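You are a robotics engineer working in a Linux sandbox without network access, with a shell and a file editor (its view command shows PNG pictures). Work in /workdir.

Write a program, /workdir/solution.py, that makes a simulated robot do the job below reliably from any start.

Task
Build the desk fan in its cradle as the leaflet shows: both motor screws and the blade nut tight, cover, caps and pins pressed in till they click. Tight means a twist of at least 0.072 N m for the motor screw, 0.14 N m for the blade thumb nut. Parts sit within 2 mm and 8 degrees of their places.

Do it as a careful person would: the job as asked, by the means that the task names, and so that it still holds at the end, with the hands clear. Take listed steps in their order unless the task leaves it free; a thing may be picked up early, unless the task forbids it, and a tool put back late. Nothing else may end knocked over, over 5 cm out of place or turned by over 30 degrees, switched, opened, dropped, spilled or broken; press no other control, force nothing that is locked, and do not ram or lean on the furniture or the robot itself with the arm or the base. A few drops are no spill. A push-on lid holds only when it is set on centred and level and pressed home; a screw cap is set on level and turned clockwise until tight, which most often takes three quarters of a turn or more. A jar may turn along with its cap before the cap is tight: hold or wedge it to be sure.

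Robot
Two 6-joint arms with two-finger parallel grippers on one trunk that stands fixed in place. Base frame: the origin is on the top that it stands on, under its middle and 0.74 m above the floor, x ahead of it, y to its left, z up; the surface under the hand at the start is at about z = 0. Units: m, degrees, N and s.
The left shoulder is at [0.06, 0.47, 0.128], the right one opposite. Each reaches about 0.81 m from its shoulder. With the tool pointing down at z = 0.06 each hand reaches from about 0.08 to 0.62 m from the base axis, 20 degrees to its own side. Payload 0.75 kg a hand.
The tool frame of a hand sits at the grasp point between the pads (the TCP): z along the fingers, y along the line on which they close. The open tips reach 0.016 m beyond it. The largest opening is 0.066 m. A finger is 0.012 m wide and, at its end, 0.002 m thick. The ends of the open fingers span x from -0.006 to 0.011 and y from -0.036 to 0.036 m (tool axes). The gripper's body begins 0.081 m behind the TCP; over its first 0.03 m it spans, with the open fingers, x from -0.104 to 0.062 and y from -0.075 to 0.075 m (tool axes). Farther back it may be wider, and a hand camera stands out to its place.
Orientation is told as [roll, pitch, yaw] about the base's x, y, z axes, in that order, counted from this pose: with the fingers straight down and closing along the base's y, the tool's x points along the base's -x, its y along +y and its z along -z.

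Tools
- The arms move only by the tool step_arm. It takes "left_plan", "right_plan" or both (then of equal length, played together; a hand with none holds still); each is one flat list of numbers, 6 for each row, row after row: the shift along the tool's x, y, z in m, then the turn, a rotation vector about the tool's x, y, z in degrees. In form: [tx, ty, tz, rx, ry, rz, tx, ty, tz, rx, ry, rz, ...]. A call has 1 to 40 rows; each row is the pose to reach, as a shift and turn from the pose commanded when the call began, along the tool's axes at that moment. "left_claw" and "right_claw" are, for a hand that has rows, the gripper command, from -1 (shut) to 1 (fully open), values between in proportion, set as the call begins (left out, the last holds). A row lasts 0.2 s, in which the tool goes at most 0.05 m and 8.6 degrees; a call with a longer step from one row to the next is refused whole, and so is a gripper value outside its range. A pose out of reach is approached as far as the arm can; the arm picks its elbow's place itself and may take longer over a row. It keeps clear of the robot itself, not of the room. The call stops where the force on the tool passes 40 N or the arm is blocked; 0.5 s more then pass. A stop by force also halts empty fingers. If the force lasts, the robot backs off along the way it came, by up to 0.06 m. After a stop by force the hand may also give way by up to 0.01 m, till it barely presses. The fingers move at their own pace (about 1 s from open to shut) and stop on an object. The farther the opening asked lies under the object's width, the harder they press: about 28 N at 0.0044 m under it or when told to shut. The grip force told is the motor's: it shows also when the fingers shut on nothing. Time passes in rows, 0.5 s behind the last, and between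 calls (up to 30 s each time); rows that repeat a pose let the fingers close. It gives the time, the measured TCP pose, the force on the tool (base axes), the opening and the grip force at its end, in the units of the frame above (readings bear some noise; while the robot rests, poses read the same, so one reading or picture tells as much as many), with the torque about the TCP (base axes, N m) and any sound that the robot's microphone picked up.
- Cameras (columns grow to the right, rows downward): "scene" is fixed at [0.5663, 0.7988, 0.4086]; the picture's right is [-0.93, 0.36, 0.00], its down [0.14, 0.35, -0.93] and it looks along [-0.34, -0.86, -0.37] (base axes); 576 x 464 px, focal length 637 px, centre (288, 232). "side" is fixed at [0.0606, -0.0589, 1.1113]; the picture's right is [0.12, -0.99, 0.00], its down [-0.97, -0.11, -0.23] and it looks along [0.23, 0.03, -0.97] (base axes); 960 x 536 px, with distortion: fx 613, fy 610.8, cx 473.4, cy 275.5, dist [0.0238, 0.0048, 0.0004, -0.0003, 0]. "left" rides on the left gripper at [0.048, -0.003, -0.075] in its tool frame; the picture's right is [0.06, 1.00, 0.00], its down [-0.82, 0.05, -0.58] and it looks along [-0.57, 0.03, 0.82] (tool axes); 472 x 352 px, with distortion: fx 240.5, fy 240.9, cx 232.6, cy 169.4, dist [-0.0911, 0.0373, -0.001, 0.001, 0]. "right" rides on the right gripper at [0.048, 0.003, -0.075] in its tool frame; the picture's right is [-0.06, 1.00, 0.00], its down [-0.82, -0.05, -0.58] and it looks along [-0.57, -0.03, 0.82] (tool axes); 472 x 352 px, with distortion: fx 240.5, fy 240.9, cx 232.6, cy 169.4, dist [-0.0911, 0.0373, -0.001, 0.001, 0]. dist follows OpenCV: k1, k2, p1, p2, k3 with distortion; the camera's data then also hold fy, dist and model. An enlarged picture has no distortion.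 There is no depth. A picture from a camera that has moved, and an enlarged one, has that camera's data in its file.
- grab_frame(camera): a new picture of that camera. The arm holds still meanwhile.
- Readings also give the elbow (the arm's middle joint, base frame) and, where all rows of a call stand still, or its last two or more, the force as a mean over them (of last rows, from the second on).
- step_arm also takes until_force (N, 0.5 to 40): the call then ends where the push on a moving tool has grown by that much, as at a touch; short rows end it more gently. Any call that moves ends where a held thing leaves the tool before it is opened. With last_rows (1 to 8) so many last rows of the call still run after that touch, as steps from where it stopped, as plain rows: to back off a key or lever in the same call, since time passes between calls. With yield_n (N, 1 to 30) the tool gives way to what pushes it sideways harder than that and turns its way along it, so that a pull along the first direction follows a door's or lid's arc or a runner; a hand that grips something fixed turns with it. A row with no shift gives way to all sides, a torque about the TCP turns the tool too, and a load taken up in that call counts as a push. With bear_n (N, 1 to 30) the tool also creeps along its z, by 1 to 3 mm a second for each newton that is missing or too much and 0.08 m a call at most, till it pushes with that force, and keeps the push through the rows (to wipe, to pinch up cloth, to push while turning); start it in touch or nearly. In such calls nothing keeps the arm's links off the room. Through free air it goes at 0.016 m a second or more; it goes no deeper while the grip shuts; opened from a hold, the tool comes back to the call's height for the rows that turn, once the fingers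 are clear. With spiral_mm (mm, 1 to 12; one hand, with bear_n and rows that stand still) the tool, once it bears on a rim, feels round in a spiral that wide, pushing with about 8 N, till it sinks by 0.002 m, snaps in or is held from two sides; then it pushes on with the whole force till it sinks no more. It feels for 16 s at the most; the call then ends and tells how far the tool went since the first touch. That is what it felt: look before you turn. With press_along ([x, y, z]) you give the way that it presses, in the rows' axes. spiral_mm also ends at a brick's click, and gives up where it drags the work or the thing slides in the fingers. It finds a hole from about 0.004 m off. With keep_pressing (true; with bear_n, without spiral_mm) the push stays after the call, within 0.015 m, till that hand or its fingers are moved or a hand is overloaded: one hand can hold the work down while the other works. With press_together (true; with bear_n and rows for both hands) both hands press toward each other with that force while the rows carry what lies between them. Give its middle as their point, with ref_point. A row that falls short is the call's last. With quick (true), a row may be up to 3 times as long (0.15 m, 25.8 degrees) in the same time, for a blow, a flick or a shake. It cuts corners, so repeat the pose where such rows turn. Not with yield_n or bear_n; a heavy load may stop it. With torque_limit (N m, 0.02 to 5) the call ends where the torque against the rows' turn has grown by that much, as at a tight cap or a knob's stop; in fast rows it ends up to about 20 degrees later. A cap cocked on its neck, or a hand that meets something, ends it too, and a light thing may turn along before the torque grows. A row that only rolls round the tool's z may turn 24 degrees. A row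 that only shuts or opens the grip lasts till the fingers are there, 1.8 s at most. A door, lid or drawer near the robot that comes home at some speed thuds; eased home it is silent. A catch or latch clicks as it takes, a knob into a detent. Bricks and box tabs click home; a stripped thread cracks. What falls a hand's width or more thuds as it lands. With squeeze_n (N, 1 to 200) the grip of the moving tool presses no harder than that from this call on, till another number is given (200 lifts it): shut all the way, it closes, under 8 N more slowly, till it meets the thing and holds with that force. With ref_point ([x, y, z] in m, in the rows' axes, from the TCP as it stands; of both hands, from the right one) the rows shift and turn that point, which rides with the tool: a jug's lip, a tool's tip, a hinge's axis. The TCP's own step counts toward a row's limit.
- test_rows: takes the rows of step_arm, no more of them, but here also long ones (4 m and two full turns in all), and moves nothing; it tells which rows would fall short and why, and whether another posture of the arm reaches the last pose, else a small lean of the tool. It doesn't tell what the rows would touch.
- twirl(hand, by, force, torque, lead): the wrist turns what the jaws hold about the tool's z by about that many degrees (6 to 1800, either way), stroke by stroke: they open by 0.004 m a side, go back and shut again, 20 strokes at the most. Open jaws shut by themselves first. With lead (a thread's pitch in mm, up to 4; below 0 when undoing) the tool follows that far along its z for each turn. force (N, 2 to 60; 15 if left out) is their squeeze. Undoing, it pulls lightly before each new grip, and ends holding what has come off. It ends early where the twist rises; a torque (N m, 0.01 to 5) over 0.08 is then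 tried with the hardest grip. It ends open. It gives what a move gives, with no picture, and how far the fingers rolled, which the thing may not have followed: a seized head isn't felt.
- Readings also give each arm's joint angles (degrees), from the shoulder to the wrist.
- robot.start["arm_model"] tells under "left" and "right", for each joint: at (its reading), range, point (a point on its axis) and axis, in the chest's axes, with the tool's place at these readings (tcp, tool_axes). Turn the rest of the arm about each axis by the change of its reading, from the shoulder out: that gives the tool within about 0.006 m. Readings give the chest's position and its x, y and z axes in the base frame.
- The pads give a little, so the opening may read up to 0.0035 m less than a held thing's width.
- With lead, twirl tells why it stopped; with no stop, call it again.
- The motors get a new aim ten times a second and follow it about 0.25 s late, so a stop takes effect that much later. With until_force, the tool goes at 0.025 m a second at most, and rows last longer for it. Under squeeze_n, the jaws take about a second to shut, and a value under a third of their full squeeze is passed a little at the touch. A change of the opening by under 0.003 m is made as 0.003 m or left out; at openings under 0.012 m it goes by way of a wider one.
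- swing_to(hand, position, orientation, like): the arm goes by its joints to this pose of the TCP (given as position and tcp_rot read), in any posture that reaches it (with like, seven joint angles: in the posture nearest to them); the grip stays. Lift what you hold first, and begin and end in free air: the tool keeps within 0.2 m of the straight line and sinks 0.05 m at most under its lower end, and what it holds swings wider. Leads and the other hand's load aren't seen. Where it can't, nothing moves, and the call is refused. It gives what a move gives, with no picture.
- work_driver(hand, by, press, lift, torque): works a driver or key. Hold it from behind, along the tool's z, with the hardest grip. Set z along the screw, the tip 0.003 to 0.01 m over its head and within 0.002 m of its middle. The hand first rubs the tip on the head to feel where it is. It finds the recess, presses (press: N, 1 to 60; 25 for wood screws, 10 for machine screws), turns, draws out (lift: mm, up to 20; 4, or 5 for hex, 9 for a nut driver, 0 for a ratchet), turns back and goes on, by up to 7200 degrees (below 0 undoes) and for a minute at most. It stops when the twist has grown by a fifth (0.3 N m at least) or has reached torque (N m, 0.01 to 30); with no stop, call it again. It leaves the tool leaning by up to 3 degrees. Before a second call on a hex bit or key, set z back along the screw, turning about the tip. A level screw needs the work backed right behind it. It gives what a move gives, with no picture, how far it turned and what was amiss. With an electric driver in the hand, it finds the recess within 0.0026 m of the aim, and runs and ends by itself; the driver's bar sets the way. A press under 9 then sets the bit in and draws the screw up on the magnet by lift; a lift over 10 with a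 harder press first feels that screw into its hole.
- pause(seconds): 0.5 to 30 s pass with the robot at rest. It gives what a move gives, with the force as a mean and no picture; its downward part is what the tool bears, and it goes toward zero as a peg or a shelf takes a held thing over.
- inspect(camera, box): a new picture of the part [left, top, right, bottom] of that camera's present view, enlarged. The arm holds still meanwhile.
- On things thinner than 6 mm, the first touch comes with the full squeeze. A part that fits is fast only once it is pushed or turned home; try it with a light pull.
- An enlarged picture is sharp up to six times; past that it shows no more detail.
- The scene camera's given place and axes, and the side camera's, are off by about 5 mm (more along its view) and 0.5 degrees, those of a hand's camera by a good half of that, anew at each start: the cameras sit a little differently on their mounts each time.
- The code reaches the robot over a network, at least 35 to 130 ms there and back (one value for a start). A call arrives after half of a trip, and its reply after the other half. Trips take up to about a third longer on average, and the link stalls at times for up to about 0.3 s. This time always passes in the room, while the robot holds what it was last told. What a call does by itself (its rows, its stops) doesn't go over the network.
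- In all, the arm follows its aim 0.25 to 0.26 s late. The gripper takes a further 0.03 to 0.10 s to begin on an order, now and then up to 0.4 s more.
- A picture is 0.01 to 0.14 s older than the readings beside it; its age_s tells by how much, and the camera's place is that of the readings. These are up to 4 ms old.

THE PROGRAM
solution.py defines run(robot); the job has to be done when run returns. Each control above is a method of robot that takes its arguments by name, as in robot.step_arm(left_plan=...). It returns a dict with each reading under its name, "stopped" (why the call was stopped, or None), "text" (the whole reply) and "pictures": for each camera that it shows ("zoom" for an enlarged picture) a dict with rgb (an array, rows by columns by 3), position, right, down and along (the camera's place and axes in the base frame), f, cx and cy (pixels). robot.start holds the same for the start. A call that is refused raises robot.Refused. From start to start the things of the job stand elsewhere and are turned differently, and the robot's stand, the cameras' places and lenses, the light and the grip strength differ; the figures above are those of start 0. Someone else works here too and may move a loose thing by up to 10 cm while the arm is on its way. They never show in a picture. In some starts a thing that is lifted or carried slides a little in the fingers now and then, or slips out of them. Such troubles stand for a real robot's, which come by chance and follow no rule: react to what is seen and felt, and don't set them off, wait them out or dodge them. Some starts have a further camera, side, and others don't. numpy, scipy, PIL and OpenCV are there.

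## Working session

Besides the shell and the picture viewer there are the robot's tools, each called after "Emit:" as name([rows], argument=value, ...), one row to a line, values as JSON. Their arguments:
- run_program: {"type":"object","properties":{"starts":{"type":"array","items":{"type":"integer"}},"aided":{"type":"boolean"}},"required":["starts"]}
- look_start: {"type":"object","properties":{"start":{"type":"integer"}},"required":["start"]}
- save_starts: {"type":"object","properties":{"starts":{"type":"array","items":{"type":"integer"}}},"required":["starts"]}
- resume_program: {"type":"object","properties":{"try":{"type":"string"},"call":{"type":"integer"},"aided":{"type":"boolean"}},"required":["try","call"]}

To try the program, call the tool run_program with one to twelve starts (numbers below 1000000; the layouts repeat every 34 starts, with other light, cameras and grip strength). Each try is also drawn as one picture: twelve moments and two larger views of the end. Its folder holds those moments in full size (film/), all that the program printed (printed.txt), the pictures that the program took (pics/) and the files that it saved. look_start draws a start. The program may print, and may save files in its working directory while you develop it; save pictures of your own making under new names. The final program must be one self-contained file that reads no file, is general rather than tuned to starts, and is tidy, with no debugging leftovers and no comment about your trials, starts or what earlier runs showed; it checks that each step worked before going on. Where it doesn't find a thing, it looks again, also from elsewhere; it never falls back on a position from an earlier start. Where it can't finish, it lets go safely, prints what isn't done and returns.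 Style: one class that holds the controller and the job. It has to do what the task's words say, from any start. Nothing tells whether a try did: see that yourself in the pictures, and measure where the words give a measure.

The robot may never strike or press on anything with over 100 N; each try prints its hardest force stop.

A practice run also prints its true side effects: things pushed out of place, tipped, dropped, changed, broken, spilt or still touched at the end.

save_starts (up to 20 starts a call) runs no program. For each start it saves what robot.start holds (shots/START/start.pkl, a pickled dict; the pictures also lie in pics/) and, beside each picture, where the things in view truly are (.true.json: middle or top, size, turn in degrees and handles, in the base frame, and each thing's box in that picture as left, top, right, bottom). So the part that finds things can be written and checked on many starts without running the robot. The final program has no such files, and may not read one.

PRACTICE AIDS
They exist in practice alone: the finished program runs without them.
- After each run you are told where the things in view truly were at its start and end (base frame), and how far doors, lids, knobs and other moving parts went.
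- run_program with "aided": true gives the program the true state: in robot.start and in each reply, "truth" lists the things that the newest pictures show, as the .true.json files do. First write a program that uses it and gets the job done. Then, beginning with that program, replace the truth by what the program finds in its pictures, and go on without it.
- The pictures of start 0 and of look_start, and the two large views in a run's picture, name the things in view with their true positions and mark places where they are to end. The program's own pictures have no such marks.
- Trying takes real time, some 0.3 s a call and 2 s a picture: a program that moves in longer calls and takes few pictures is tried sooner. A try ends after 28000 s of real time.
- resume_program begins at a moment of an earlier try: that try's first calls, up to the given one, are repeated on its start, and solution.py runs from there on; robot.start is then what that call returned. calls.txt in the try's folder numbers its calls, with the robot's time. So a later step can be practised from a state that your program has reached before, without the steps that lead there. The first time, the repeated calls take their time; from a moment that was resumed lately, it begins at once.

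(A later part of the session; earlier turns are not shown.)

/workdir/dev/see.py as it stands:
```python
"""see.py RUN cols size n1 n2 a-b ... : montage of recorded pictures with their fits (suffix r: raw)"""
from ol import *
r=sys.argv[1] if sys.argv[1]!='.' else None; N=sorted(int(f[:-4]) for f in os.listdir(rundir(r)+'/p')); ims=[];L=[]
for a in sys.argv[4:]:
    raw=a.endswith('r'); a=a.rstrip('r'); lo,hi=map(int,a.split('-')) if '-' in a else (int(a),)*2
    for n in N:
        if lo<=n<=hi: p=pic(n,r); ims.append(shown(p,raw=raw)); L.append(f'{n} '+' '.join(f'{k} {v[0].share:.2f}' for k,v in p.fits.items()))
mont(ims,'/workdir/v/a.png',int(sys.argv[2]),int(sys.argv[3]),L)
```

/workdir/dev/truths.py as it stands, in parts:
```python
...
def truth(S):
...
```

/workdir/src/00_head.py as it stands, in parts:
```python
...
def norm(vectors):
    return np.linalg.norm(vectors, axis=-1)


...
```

```bash
cd /workdir; ls runs | tail -3; for r in 063 064 065; do echo "#### $r"; dev/lq $r | grep -v "=====\|>> insert"; done
```

```text
063_start10
063_start21
063_start7
#### 063
[204 358s 248r] examine [ 17.4  213.77   5.03] -> [ 17.15 213.42   5.  ] tilt 80 share 0.98 n 142 moved
[208 365s 253r] examine [ 89.27 199.77  -0.19] -> [ 88.99 199.56   5.  ] tilt 80 share 0.97 n 147 moved
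[213 378s 258r] examine [ 185.37 -275.38    3.75] -> None
[217 387s 263r] examine [  85.4  -340.51   15.41] -> [  85.36 -340.14   16.56] tilt 78 share 0.96 n 142 moved
[222 398s 268r] examine [101.58 197.82  14.54] -> [ 89.88 199.95   4.05] tilt 73 share 0.98 n 146 moved
[227 413s 274r] examine [ 193.51 -286.01   19.47] -> None
[232 426s 279r] examine [ 24.73 224.14  15.05] -> [ 17.45 213.6    5.  ] tilt 80 share 0.97 n 140 moved
[233 429s 280r] >> set_aside push pin 15
[233 429s 283r] >> pick push pin 15 right rough lean 0 at [  98.42 -348.81   13.33]
[258 463s 297r] lower -0.3
[261 467s 299r] >> find push pin 15
[266 477s 304r] examine [-140.   45.    6.] -> [-139.82   45.      5.  ] tilt 80 share 0.96 n 151 moved
[267 480s 305r] >> pick housing 1 left  lean 0 at [-192.83  228.15    0.28]
[298 517s 325r] lower 0.4
[303 522s 328r] >> pick motor 5 left  lean 0 at [242.24 331.94   0.53]
[332 566s 347r] lower 0.0
[338 571s 351r] >> pick motor screw 11 left  lean 10 at [133.05 100.    21.  ]
[368 606s 367r] lower -0.7
[373 610s 370r] >> pick motor screw 12 left  lean 10 at [133.05  60.    21.  ]
[390 634s 382r] locate motor 5 False share 0.82 n 71 moved [-0.2  -0.11  0.38 -0.06  0.   -0.15]
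[393 635s 384r] locate motor 5 False share 0.78 n 54 moved [-0.56 -0.2   0.62  0.03 -0.04 -0.05]
[400 644s 389r] lower -1.1
[406 649s 392r] >> pick electric driver 0 left  lean 14 at [ -4.5 424.    6. ]
[416 663s 396r] settle 1.06
[425 682s 405r] press [-0.2, -0.2]
[427 686s 407r] check_load electric driver w 0.0416 share 0.69 n 175 moved [ 1.89  0.07  0.11  0.12 -0.93  0.55]
[443 705s 418r] press [-1.1, -3.3, -4.6, -6.2]
[460 724s 431r] settle 1.05
[466 734s 437r] press [-0.5, -1.8, -3.9, -6.1, -6.3]
[482 762s 450r] lower -0.1
[490 776s 454r] >> pick rotor 4 right  lean 0 at [ 217.76 -369.28    0.55]
[514 807s 466r] lower 0.3
[520 813s 469r] >> pick blade nut 9 left  lean 0 at [  3.96 296.33   0.3 ]
[548 853s 485r] lower 1.0
[580 898s 504r] settle 1.09
[624 962s 538r] TROUBLE stopped in row 7 (left hand): the torque grew by the amount asked; the commanded pose is now the measured one
[627 965s 540r] tighten True
[631 970s 541r] >> set_aside battery 6
[631 970s 541r] >> pick battery 6 left rough lean 0 at [ 70.95 258.5   -0.09]
[654 999s 551r] lower 0.2
[657 1003s 552r] >> pick battery 6 right  lean 0 at [-155.  -45.    0.]
[674 1023s 557r] settle 1.48
[681 1034s 562r] locate housing 1 True share 0.61 n 160 moved [ 0.81 -0.22 -0.05 -0.55 -0.22 -0.02]
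[684 1036s 563r] locate housing 1 True share 0.63 n 151 moved [ 0.42 -0.12 -0.47 -0.35 -0.47 -0.53]
[691 1044s 566r] lower 0.4
[697 1049s 569r] >> pick speed board 7 right  lean 0 at [  48.33 -240.93    0.29]
[717 1074s 579r] lower 0.0
[727 1090s 584r] >> pick battery cover 3 right  lean 0 at [ -51.73 -377.08   -0.22]
[748 1124s 597r] lower 4.8
[762 1139s 603r] lower 1.0
[777 1163s 612r] press [2.6, 2.5, 2.3, 2.4, 2.3, 1.6]
[779 1166s 613r] thumb battery cover 3 True
[780 1167s 613r] >> pick speed wheel cap 10 right  lean 0 at [   1.57 -497.39   -0.1 ]
[783 1174s 615r] locate speed wheel cap 10 True share 0.67 n 104 moved [ 0.48 -0.24 -0.01  0.17 -0.22 -0.  ]
[809 1201s 626r] lower -1.1
[821 1218s 631r] press [1.9, 0.9, -0.4]
[823 1221s 632r] thumb speed wheel cap 10 True
[827 1226s 634r] >> pick front guard 2 right  lean 0 at [-120.33 -208.47   -0.36]
[856 1261s 650r] lower 0.1
[861 1266s 653r] locate housing 1 False share 0.00 n 0 moved [0.   0.   0.08 0.   0.   0.  ]
[862 1267s 653r] >> pick push pin 13 left  lean 30 at [  7.11 201.27   2.22]
[883 1299s 667r] lower 0.5
[896 1318s 680r] press [1.0, -0.2, -0.5, -1.0, -5.9, -8.2]
[898 1322s 681r] thumb push pin 13 True
[898 1322s 681r] >> set_aside push pin 14
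[898 1322s 685r] >> pick push pin 14 left rough lean 0 at [ 73.29 198.25   2.22]
[915 1353s 696r] settle 1.11
[916 1355s 696r] lower -0.5
[919 1359s 698r] >> find push pin 14
[924 1368s 702r] examine [-140.  -15.    6.] -> [-139.62  -15.84    5.  ] tilt 80 share 0.94 n 138 moved
[924 1368s 702r] >> pick push pin 14 right  lean 20 at [-123.87  -15.64    2.22]
[935 1383s 707r] settle 1.57
[948 1401s 718r] lower 5.0
[959 1420s 729r] press [2.1, 0.2, -0.5, -2.2, -7.0]
[961 1423s 731r] thumb push pin 14 True
[961 1423s 731r] >> pick push pin 15 left  lean 20 at [-124.06   45.17    2.22]
[984 1456s 750r] lower 1.0
[999 1477s 757r] settle 1.19
[1004 1484s 762r] press [2.7, -0.9, -1.5, -6.0, -8.2]
[1006 1487s 763r] thumb push pin 15 True
[1006 1487s 763r] >> find push pin 16
[1127 1608s 854r] examine [ 123.21 -276.52    3.83] -> [ 123.41 -276.89    5.  ] tilt 80 share 0.93 n 136 moved
[1127 1608s 854r] >> pick push pin 16 right  lean 40 at [ 129.8  -291.29    2.22]
[1147 1643s 877r] lower 1.7
[1161 1665s 899r] press [2.9, 1.6, 0.4, 0.3, -0.0, -4.5, -6.5]
[1163 1668s 901r] thumb push pin 16 True
[1164 1669s 902r] >> pick hub cap 8 right  lean 0 at [  89.51 -340.29    0.05]
[1186 1695s 917r] lower 1.2
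[1198 1710s 928r] press [2.2, -0.3, -1.4]
[1200 1714s 930r] thumb hub cap 8 True
#### 064
#### 065ls: cannot access '/workdir/runs/064*': No such file or directory
grep: /log.txt: No such file or directory
ls: cannot access '/workdir/runs/065*': No such file or directory
grep: /log.txt: No such file or directory
```

```bash
cd /workdir; for r in 063_start10 063_start21; do echo "#### $r"; dev/lq $r | grep -v "=====\|>> insert\|^.*lower -\?0\|press"; done; grep "^\[\(3[3-5][0-9]\) " runs/063_start21/log.txt | cut -c1-150
```

```text
#### 063_start10
[203 364s 265r] examine [  70.4  -146.28    1.27] -> [  70.72 -145.41    5.  ] tilt 80 share 0.95 n 159 moved
[207 374s 269r] examine [-40.95 -46.96  11.91] -> [-40.8 -47.2  13. ] tilt 80 share 0.97 n 147 moved
[213 392s 276r] examine [78.84 61.21  3.16] -> [76.35 59.87  5.  ] tilt 80 share 0.53 n 71 moved
[218 403s 281r] examine [136.17 -79.27  11.96] -> [135.9  -79.05  12.08] tilt 78 share 0.91 n 135 moved
[219 406s 281r] >> set_aside push pin 14
[219 406s 284r] >> pick push pin 14 right rough lean 0 at [-35.11 -32.51  10.22]
[229 421s 290r] settle 1.59
[241 437s 298r] >> find push pin 14
[245 447s 304r] examine [-140.   45.    6.] -> [-140.44   42.41    5.  ] tilt 80 share 0.92 n 133 moved
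[245 447s 304r] >> set_aside push pin 15
[245 447s 305r] TROUBLE the fingers can't get at the push pin
[245 447s 305r] >> recover
[245 447s 305r] >> find push pin 15
[250 460s 312r] examine [76.35 59.87  6.  ] -> None
[259 489s 341r] examine [-67.29 100.06  22.43] -> [-69.27  95.57   9.18] tilt 87 share 0.59 n 87 moved
[259 489s 341r] >> set_aside push pin 15
[259 489s 342r] TROUBLE the fingers can't get at the push pin
[259 489s 342r] >> recover
[259 489s 342r] >> find push pin 15
[263 500s 347r] examine [-69.27  95.57   6.  ] -> None
[273 538s 379r] examine [-163.6    39.56    2.31] -> None
[298 589s 424r] examine [-72.87  93.24  13.09] -> None
[302 597s 428r] examine [-118.88  170.94    0.47] -> None
[306 607s 433r] examine [73.79 78.67  5.65] -> None
[310 616s 437r] examine [-134.57  139.55    6.7 ] -> None
[431 754s 516r] examine [ 165.01 -334.29    6.56] -> [ 165.31 -334.03    5.  ] tilt 80 share 0.93 n 134 moved
[432 756s 517r] >> pick housing 1 left  lean 0 at [-204.82  223.31    0.37]
[460 792s 529r] settle 1.03
[468 803s 533r] >> pick motor 5 left  lean 0 at [-19.68 192.93   0.  ]
[495 836s 546r] settle 1.71
[504 847s 551r] >> pick motor screw 11 left  lean 0 at [133.05 100.    21.  ]
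[525 868s 558r] locate motor 5 False share 0.80 n 55 moved [ 0.25  0.14  0.2  -0.03 -0.1  -0.25]
[534 878s 562r] lower -1.3
[539 884s 564r] >> pick motor screw 12 left  lean 10 at [133.05  60.    21.  ]
[552 899s 568r] settle 2.28
[554 901s 569r] TROUBLE the fingers missed the motor screw
[554 901s 569r] >> recover
[558 907s 570r] >> find motor screw 12
[560 909s 571r] >> pick motor screw 12 left  lean 15 at [134.2   62.06  19.93]
[591 943s 584r] >> pick electric driver 0 left  lean 14 at [ -4.5 424.    6. ]
[632 1008s 612r] check_load electric driver w 0.0416 share 0.69 n 162 moved [-0.28  1.72 -0.13  0.33  0.12  4.63]
[643 1020s 618r] settle 2.27
[654 1036s 627r] check_load electric driver w 0.0416 share 0.67 n 156 moved [ 1.27  0.13  0.12 -0.06 -0.45  1.05]
[662 1047s 634r] check_load electric driver w 0.0416 share 0.67 n 155 moved [ 0.82 -0.59  0.33 -0.31 -0.24  0.76]
[695 1101s 656r] >> pick rotor 4 right  lean 0 at [ 251.5  -283.61    1.01]
[726 1146s 677r] settle 1.22
[736 1157s 683r] >> pick blade nut 9 left  lean 0 at [ 80.61 299.8    0.3 ]
[767 1195s 699r] settle 2.95
[768 1196s 700r] lower 1.0
[843 1311s 761r] TROUBLE stopped in row 7 (left hand): the torque grew by the amount asked; the commanded pose is now the measured one
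[846 1314s 763r] tighten True
[850 1320s 765r] >> set_aside battery 6
[850 1320s 765r] >> pick battery 6 left rough lean 20 at [175.09 399.77  -0.16]
[871 1353s 776r] >> pick battery 6 right  lean 0 at [-155.  135.    0.]
[908 1397s 796r] >> pick speed board 7 right  lean 0 at [ 128.28 -161.02    0.44]
[921 1416s 806r] check_load speed board w 0.0147 share 0.57 n 92 moved [-0.3  -1.84  1.16  2.43  0.15  0.33]
[924 1418s 808r] check_load speed board w 0.0147 share 0.69 n 110 moved [-0.11 -1.96  0.12 -0.76 -0.11 -0.06]
[937 1432s 815r] lower 5.4
[946 1440s 820r] lower 5.5
[971 1468s 833r] >> pick battery cover 3 right  lean 0 at [ -11.36 -367.31    0.28]
[996 1498s 847r] lower 4.0
[1005 1508s 854r] lower 3.9
[1015 1520s 861r] lower 4.1
[1044 1557s 879r] thumb battery cover 3 True
[1045 1558s 880r] >> pick speed wheel cap 10 right  lean 10 at [ 120.03 -521.09    0.08]
[1055 1572s 884r] settle 1.06
[1068 1588s 896r] lower -1.2
[1082 1612s 905r] thumb speed wheel cap 10 True
[1086 1617s 908r] >> pick front guard 2 right  lean 0 at [ -68.44 -212.88   -0.42]
[1112 1649s 930r] lower 3.0
[1117 1653s 933r] locate housing 1 False share 0.00 n 0 moved [0.   0.   0.03 0.   0.   0.  ]
[1118 1655s 933r] >> set_aside push pin 13
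[1118 1655s 939r] >> pick push pin 13 right rough lean 10 at [  59.32 -156.29    2.22]
[1131 1676s 948r] check_load push pin w 0.0129 share 0.40 n 64 moved [ 1.08 -0.25 -1.03  1.23 10.82  0.01]
[1133 1684s 953r] check_load push pin w 0.0129 share 0.40 n 64 moved [ 0.3  -0.54 -0.09  0.04  6.89  0.01]
[1133 1684s 953r] TROUBLE out of the right arm's reach
[1133 1684s 953r] >> recover
[1138 1698s 961r] TROUBLE out of the right arm's reach
#### 063_start21
[202 329s 246r] examine [101.78  70.98  14.13] -> [101.93  71.56  16.  ] tilt 180 share 0.96 n 134 moved
[208 347s 253r] examine [ 141.08 -234.62    1.15] -> [ 140.4  -235.85    5.  ] tilt 80 share 0.89 n 135 moved
[213 363s 259r] examine [59.25 73.29 15.77] -> [60.48 73.21 13.  ] tilt 80 share 0.99 n 144 moved
[217 371s 263r] examine [124.65 188.33   1.51] -> [123.51 188.62   5.  ] tilt 80 share 0.99 n 146 moved
[218 374s 264r] >> set_aside push pin 15
[218 374s 268r] >> pick push pin 15 left rough lean 10 at [56.36 58.   10.22]
[232 403s 278r] check_load push pin w 0.0044 share 0.68 n 81 moved [-0.19  0.99  0.41  1.26 -8.9   0.  ]
[240 414s 282r] >> find push pin 15
[244 419s 285r] examine [-140.   45.    6.] -> [-133.29   45.63    5.  ] tilt 80 share 0.87 n 136 moved
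[245 422s 286r] >> pick housing 1 left  lean 0 at [-167.27  278.29    0.42]
[272 454s 303r] >> pick motor 5 left  lean 0 at [166.79 247.15   0.27]
[275 459s 305r] locate motor 5 False share 0.27 n 80 moved [ 0.31 -0.1  -0.8  -0.09  0.05 -0.76]
[275 459s 305r] TROUBLE the motor isn't where it was
[275 459s 305r] >> recover
[275 459s 305r] >> find motor 5
[277 462s 306r] locate motor 5 False share 0.29 n 77 moved [-0.66 -0.36 -0.12 -0.73  0.94 -1.73]
[284 468s 312r] >> pick motor 5 left  lean 10 at [244.66 270.21   0.51]
[318 506s 332r] >> pick motor screw 11 left  lean 0 at [133.05 100.    21.  ]
[352 550s 354r] lower -1.1
[357 554s 357r] TROUBLE the motor screw doesn't sit at its place
[357 554s 357r] >> recover
[361 560s 358r] >> find motor screw 11
[364 565s 360r] >> set_aside motor screw 11
[364 565s 363r] TROUBLE the fingers can't get at the motor screw
[364 565s 363r] >> recover
[364 565s 363r] >> find motor screw 11
[366 570s 365r] >> set_aside motor screw 11
[366 570s 367r] TROUBLE the fingers can't get at the motor screw
[366 570s 367r] >> recover
[366 570s 367r] >> find motor screw 11
[368 574s 369r] >> set_aside motor screw 11
[368 574s 371r] TROUBLE the fingers can't get at the motor screw
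[332 525s 340r] check_load motor screw w 0.008 share 0.94 n 83 moved [ 0.98 -0.77 -0.3  -0.37 -0.73 -0.  ]
[332 525s 340r] >> insert motor screw [-26.39  29.    24.22   0.     0.   179.99]
[335 534s 345r] check_load motor screw w 0.008 share 0.94 n 77 moved [ 1.22  0.14 -0.56  2.36 -1.99 -0.  ]
[336 534s 345r] locate motor 5 True share 0.84 n 104 moved [ 0.19  0.1  -0.08 -0.04 -0.16 -0.08]
[338 536s 347r] check_load motor screw w 0.008 share 0.97 n 86 moved [ 1.04 -0.67 -0.42 -0.27 -1.17  0.  ]
[339 536s 347r] locate motor 5 True share 0.94 n 103 moved [ 0.12  0.19  0.14 -0.02 -0.09 -0.02]
[350 547s 352r] settle 0.62
[352 550s 354r] lower -1.1
[356 554s 356r] locate motor screw 11 True share 0.88 n 140 moved [-3.45  1.13  0.4   3.99 14.82  0.11]
[357 554s 357r] locate motor 5 True share 0.98 n 191 moved [ 0.06 -0.9   0.23 -0.03 -0.    0.03]
[357 554s 357r] TROUBLE the motor screw doesn't sit at its place
[357 554s 357r] >> recover
```

```bash
cd /workdir; grep "^\[\(54[0-9]\|55[0-4]\|9[0-9][0-9]\|10[0-3][0-9]\|1[01][0-9][0-9]\) " runs/063_start10/log.txt | grep -v "^\[10[4-7]" | cut -c1-140 | sed 's/ [0-9]*s [0-9]*r\]/]/'; cd dev; python3 see.py 063_start21 1 450 356; cp ../v/a.png ../v/b.png; python3 see.py 063_start10 4 450 545 913 921 924 927 928 1121-1133; python3 -c "
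import cv2,numpy as np
a=cv2.imread('../v/a.png');b=cv2.imread('../v/b.png');a[-b.shape[0]:,-b.shape[1]:]=b;cv2.imwrite('../v/a.png',a)"
```

```text
[542] locate motor screw 12 True share 0.84 n 137 moved [-0.22 -0.56  0.46  0.02  0.01 -0.  ]
[544] locate motor screw 12 True share 0.87 n 139 moved [ 0.08  0.36  0.45  0.03  0.17 -0.  ]
[548] settle 0.32
[552] settle 2.28
[554] TROUBLE the fingers missed the motor screw
[554] >> recover
[900] settle 0.31
[902] lower -0.4
[906] locate battery 6 True share 1.00 n 155 moved [-0.55 -0.83 -0.07  0.04 -0.25 -0.05]
[907] locate housing 1 True share 0.96 n 770 moved [-0.81 -0.24 -0.03  0.06 -0.01 -0.27]
[908] CHECKPOINT battery 908
[908] ===== speed board
[908] >> pick speed board 7 right  lean 0 at [ 128.28 -161.02    0.44]
[911] locate speed board 7 True share 0.98 n 258 moved [-0.12  0.37  0.54  0.07 -0.04 -0.02]
[913] locate speed board 7 True share 1.00 n 229 moved [-0.01 -0.19  0.42 -0.03  0.08 -0.01]
[915] settle 0.78
[916] settle 0.71
[919] check_load speed board w 0.0147 share 0.84 n 133 moved [-0.12 -1.87  0.4   0.12  0.04 -0.07]
[919] >> insert speed board [ 37.45 -72.55  50.04   0.03  -0.16  -0.02]
[921] check_load speed board w 0.0147 share 0.57 n 92 moved [-0.3  -1.84  1.16  2.43  0.15  0.33]
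[922] locate housing 1 True share 0.84 n 488 moved [ 0.15  0.08  0.18  0.2  -0.1  -0.04]
[924] check_load speed board w 0.0147 share 0.69 n 110 moved [-0.11 -1.96  0.12 -0.76 -0.11 -0.06]
[925] locate housing 1 True share 0.85 n 476 moved [-0.02 -0.06  0.21 -0.02 -0.09 -0.01]
[936] settle 0.92
[937] lower 5.4
[940] check_load speed board w 0.0147 share 0.83 n 131 moved [-0.24 -1.95  0.45 -0.11  0.51  0.14]
[941] locate housing 1 True share 0.79 n 443 moved [ 0.03  0.02  0.24 -0.05 -0.04  0.01]
[945] settle 0.19
[946] lower 5.5
[949] check_load speed board w 0.0147 share 0.78 n 124 moved [-0.29 -1.83  0.57  1.06  1.35  0.17]
[950] locate housing 1 True share 0.80 n 449 moved [-0.09  0.34  0.06  0.03  0.02  0.02]
[961] settle 0.46
[962] lower 0.9
[966] locate speed board 7 True share 0.87 n 200 moved [-0.31  0.21 -0.56 -0.45  0.34 -0.12]
[967] locate housing 1 True share 0.83 n 584 moved [-0.06 -0.24  0.04 -0.07  0.18 -0.02]
[968] CHECKPOINT board 968
[968] ===== battery cover
[971] locate housing 1 True share 0.95 n 541 moved [-0.47 -0.44  0.61 -0.09  0.58  0.19]
[971] >> pick battery cover 3 right  lean 0 at [ -11.36 -367.31    0.28]
[974] locate battery cover 3 True share 1.00 n 207 moved [ 0.47  0.07 -0.51 -0.01 -0.16  0.01]
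[976] locate battery cover 3 True share 1.00 n 208 moved [ 0.42 -0.03 -0.5  -0.02 -0.06 -0.01]
[977] settle 0.43
[978] settle 0.46
[981] check_load battery cover w 0.0559 share 1.00 n 189 moved [ 0.7   0.9   0.15 -0.16 -0.14  0.27]
[981] >> insert battery cover [ -0.44 -71.35  49.56   0.04   0.39   0.13]
[983] check_load battery cover w 0.0559 share 0.96 n 183 moved [ 0.64  0.86  0.15 -0.2  -0.09  0.29]
[985] check_load battery cover w 0.0559 share 0.96 n 183 moved [ 0.86  0.8   0.18 -0.64 -0.23  0.29]
[993] settle 0.38
[996] lower 4.0
[999] check_load battery cover w 0.0559 share 0.96 n 182 moved [ 0.58  0.86  0.23 -0.21 -0.69  0.26]
[1002] settle 0.30
[1005] lower 3.9
[1008] check_load battery cover w 0.0559 share 0.99 n 188 moved [ 0.79  0.87  0.26 -0.27 -1.06  0.24]
[1012] settle 0.25
[1015] lower 4.1
[1018] check_load battery cover w 0.0559 share 0.98 n 186 moved [ 0.86  0.82  0.3  -0.35 -1.6   0.19]
[1023] settle 0.23
[1026] lower 0.5
[1037] settle 0.35
[1080] TEXT heard: snap
[1080] press [2.4, 0.4, -0.3]
[1082] thumb speed wheel cap 10 True
[1083] CHECKPOINT wheel 1083
[1083] ===== front guard
[1086] locate housing 1 True share 0.99 n 693 moved [3.33 0.68 0.02 0.21 0.05 5.15]
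[1086] >> pick front guard 2 right  lean 0 at [ -68.44 -212.88   -0.42]
[1089] locate front guard 2 True share 0.93 n 439 moved [ 0.3  -0.42  0.11 -0.07 -0.11 -0.04]
[1091] locate front guard 2 True share 0.92 n 394 moved [-0.   -0.02  0.22 -0.02  0.01 -0.05]
[1093] settle 0.82
[1095] settle 0.41
[1098] check_load front guard w 0.0391 share 0.85 n 296 moved [ 0.06  0.9  -0.02 -0.05 -0.16 -0.01]
[1098] >> insert front guard [-0.31 28.6  49.06  0.05 -0.24  0.14]
[1100] check_load front guard w 0.0391 share 0.85 n 296 moved [ 0.08  0.89 -0.05 -0.05 -0.11  0.05]
[1102] check_load front guard w 0.0393 share 0.86 n 303 moved [ 0.1   0.43 -0.19 -1.05 -0.17  0.05]
[1110] settle 0.20
[1112] lower 3.0
[1116] locate front guard 2 True share 0.94 n 400 moved [-0.07 -0.32 -3.01 -0.18  0.39 -0.37]
[1117] locate housing 1 False share 0.00 n 0 moved [0.   0.   0.03 0.   0.   0.  ]
[1118] CHECKPOINT guard 1118
[1118] ===== push pins
[1118] >> set_aside push pin 13
[1118] >> pick push pin 13 right rough lean 10 at [  59.32 -156.29    2.22]
[1121] locate push pin 13 True share 0.89 n 139 moved [ 0.38 -0.25  0.17 -0.84 -0.51  0.  ]
[1123] locate push pin 13 True share 0.93 n 143 moved [ 0.11 -0.21  0.48 -0.44 -0.31  0.  ]
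[1126] settle 0.27
[1128] settle 0.85
[1131] check_load push pin w 0.0129 share 0.40 n 64 moved [ 1.08 -0.25 -1.03  1.23 10.82  0.01]
[1131] >> insert push pin [-147.88  118.65    2.27   81.33  -46.96   96.92]
[1133] check_load push pin w 0.0129 share 0.40 n 64 moved [ 0.3  -0.54 -0.09  0.04  6.89  0.01]
[1133] TROUBLE out of the right arm's reach
[1133] >> recover
[1133] >> insert push pin [  69.93 -162.75    2.52  -79.37  -49.6   -93.  ]
[1136] check_load push pin w 0.0129 share 0.81 n 93 moved [-1.6   0.55 -2.57  2.43  5.14  0.  ]
[1138] check_load push pin w 0.0129 share 0.82 n 95 moved [ 0.73 -0.03 -0.16 -1.19 -1.5  -0.  ]
[1138] TROUBLE out of the right arm's reach
```

View /workdir/v/a.png

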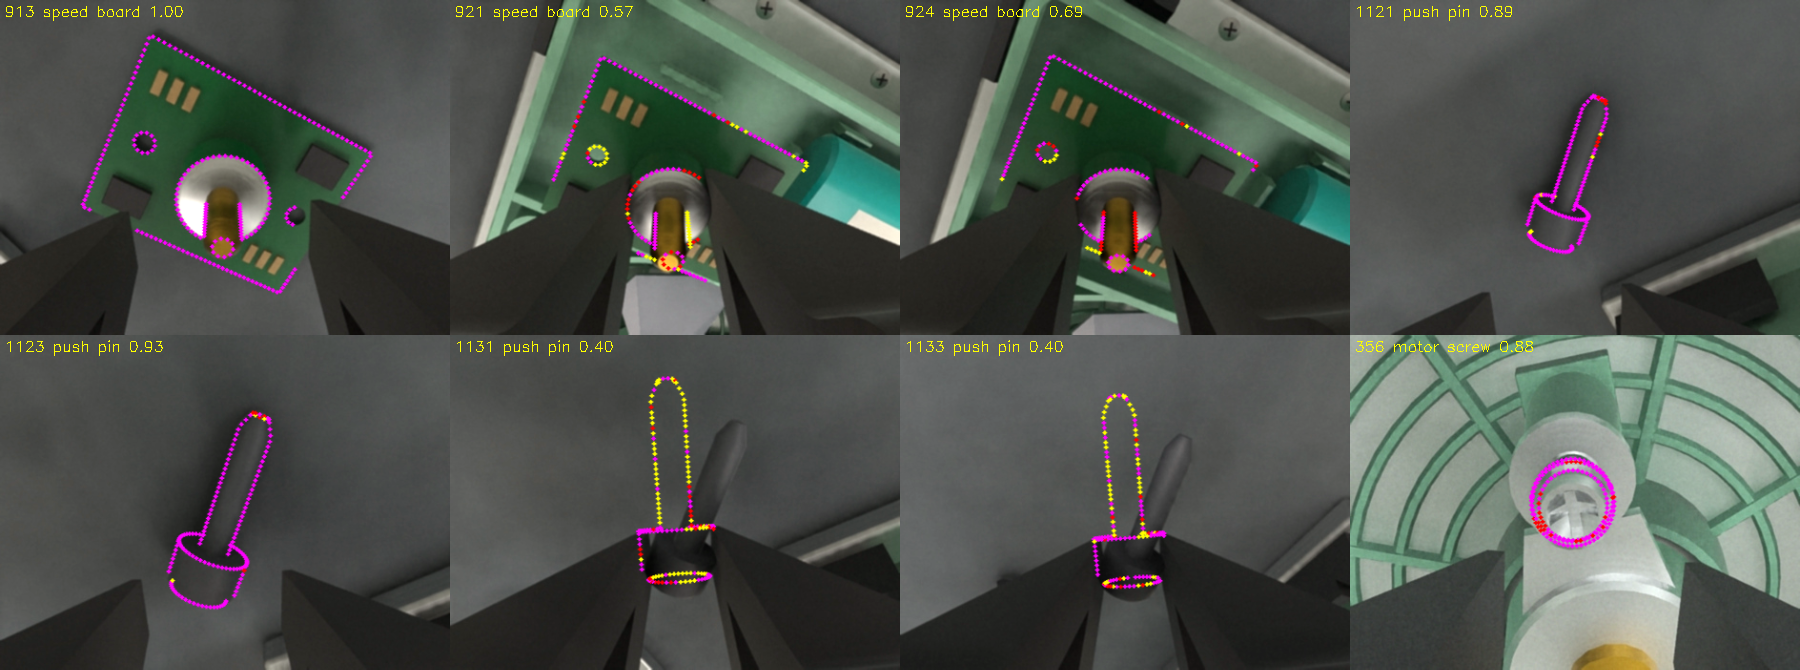

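```bash
cd /workdir; cat dev/truths.py | head -40; dev/py <<'E'
from truths import truth
for S in range(24):
    try: ts,off=truth(S)
    except Exception as e: print(S,e); continue
    out=[]
    for t in ts:
        if 'pin' in t['name'] and t['w'][2]>0.0065:
            near=min((u for u in ts if u is not t and 'pin' not in u['name']),key=lambda u:norm(np.array(u['w'][:2])-t['w'][:2]))
            out.append(f"{np.round(np.array(t['w'])*1000).astype(int).tolist()} t{t['tilt']:.0f} {near['name'].split()[-1]}@{norm(np.array(near['w'][:2])-t['w'][:2])*1000:.0f}")
    print(S,sum('pin' in t['name'] for t in ts),'; '.join(out))
E
```

```text
import json,glob,numpy as np
def truth(S):
    out={}
    for f in glob.glob(f'/workdir/shots/{S%34}/pics/*.true.json'):
        for t in json.load(open(f))['things']: out[(t['name'],tuple(t['centre']))]=t
    T=list(out.values()); scr=[t for t in T if t['name']=='motor screw']
    if not scr: scr=[dict(centre=[.45,.055,0]),0][:1]*2
    off=np.array([scr[0]['centre'][0]-.133,max(t['centre'][1] for t in scr)-.1,0])
    if len(scr)==1 and off[1]<-.06: off[1]+=.04
    for t in T: t['w']=np.array(t['centre'])-off
    return T,off
0 4 [-6, -51, 13] t80 board@120; [15, 42, 13] t80 screw@119; [122, -56, 11] t80 screw@117
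1 4 [160, -97, 8] t95 cap@69
2 4 [151, -122, 8] t64 board@70
3 4 [24, 61, 13] t80 screw@109
4 4 [-4, -65, 13] t80 motor@119
5 4 [-45, 5, 13] t80 motor@73
6 4 [-51, -62, 13] t80 cap@161; [163, 111, 7] t93 screw@32
7 4 [86, -340, 16] t80 cap@4
8 4 [145, 15, 11] t80 screw@86; [38, 3, 13] t80 screw@136
9 4 [33, 31, 13] t80 screw@104
10 4 [-41, -47, 13] t80 guard@168; [136, -79, 11] t80 board@82
11 4 [28, 61, 13] t80 screw@112
12 4 [146, -290, 9] t100 rotor@32; [15, 14, 13] t80 screw@127
13 4 [-29, -23, 13] t80 guard@178; [-3, 71, 13] t80 nut@132
14 4 [5, -59, 13] t80 screw@175; [34, 51, 13] t80 screw@99
15 4 [5, 2, 13] t80 screw@141; [-17, -50, 13] t80 cap@168
16 4 [-40, 2, 13] t80 screw@182
17 4 
18 4 [0, 12, 13] t80 screw@159; [232, -299, 11] t63 rotor@33
19 4 [-20, -18, 13] t80 screw@172; [-38, -81, 13] t80 guard@157
20 4 
21 4 [60, 73, 13] t80 screw@74; [102, 72, 16] t180 screw@33
22 4 
23 4 [15, 39, 13] t80 screw@120; [164, -116, 7] t93 cap@125
```

```bash
cd /workdir; grep "^\[\(10[4-8][0-9]\) " runs/063_start10/log.txt | grep "housing" | cut -c1-140; cd dev; python3 see.py 063_start10 3 520 1060-1066 1086 213 259
```

```text
[1061 1581s 891r] locate housing 1 True share 0.84 n 400 moved [ 0.69  0.02  0.28 -0.03 -0.56 -0.11]
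[1064 1583s 893r] locate housing 1 True share 0.81 n 283 moved [-0.25  0.06  0.26 -0.14 -0.13 -0.03]
[1086 1617s 908r] locate housing 1 True share 0.99 n 693 moved [3.33 0.68 0.02 0.21 0.05 5.15]
```

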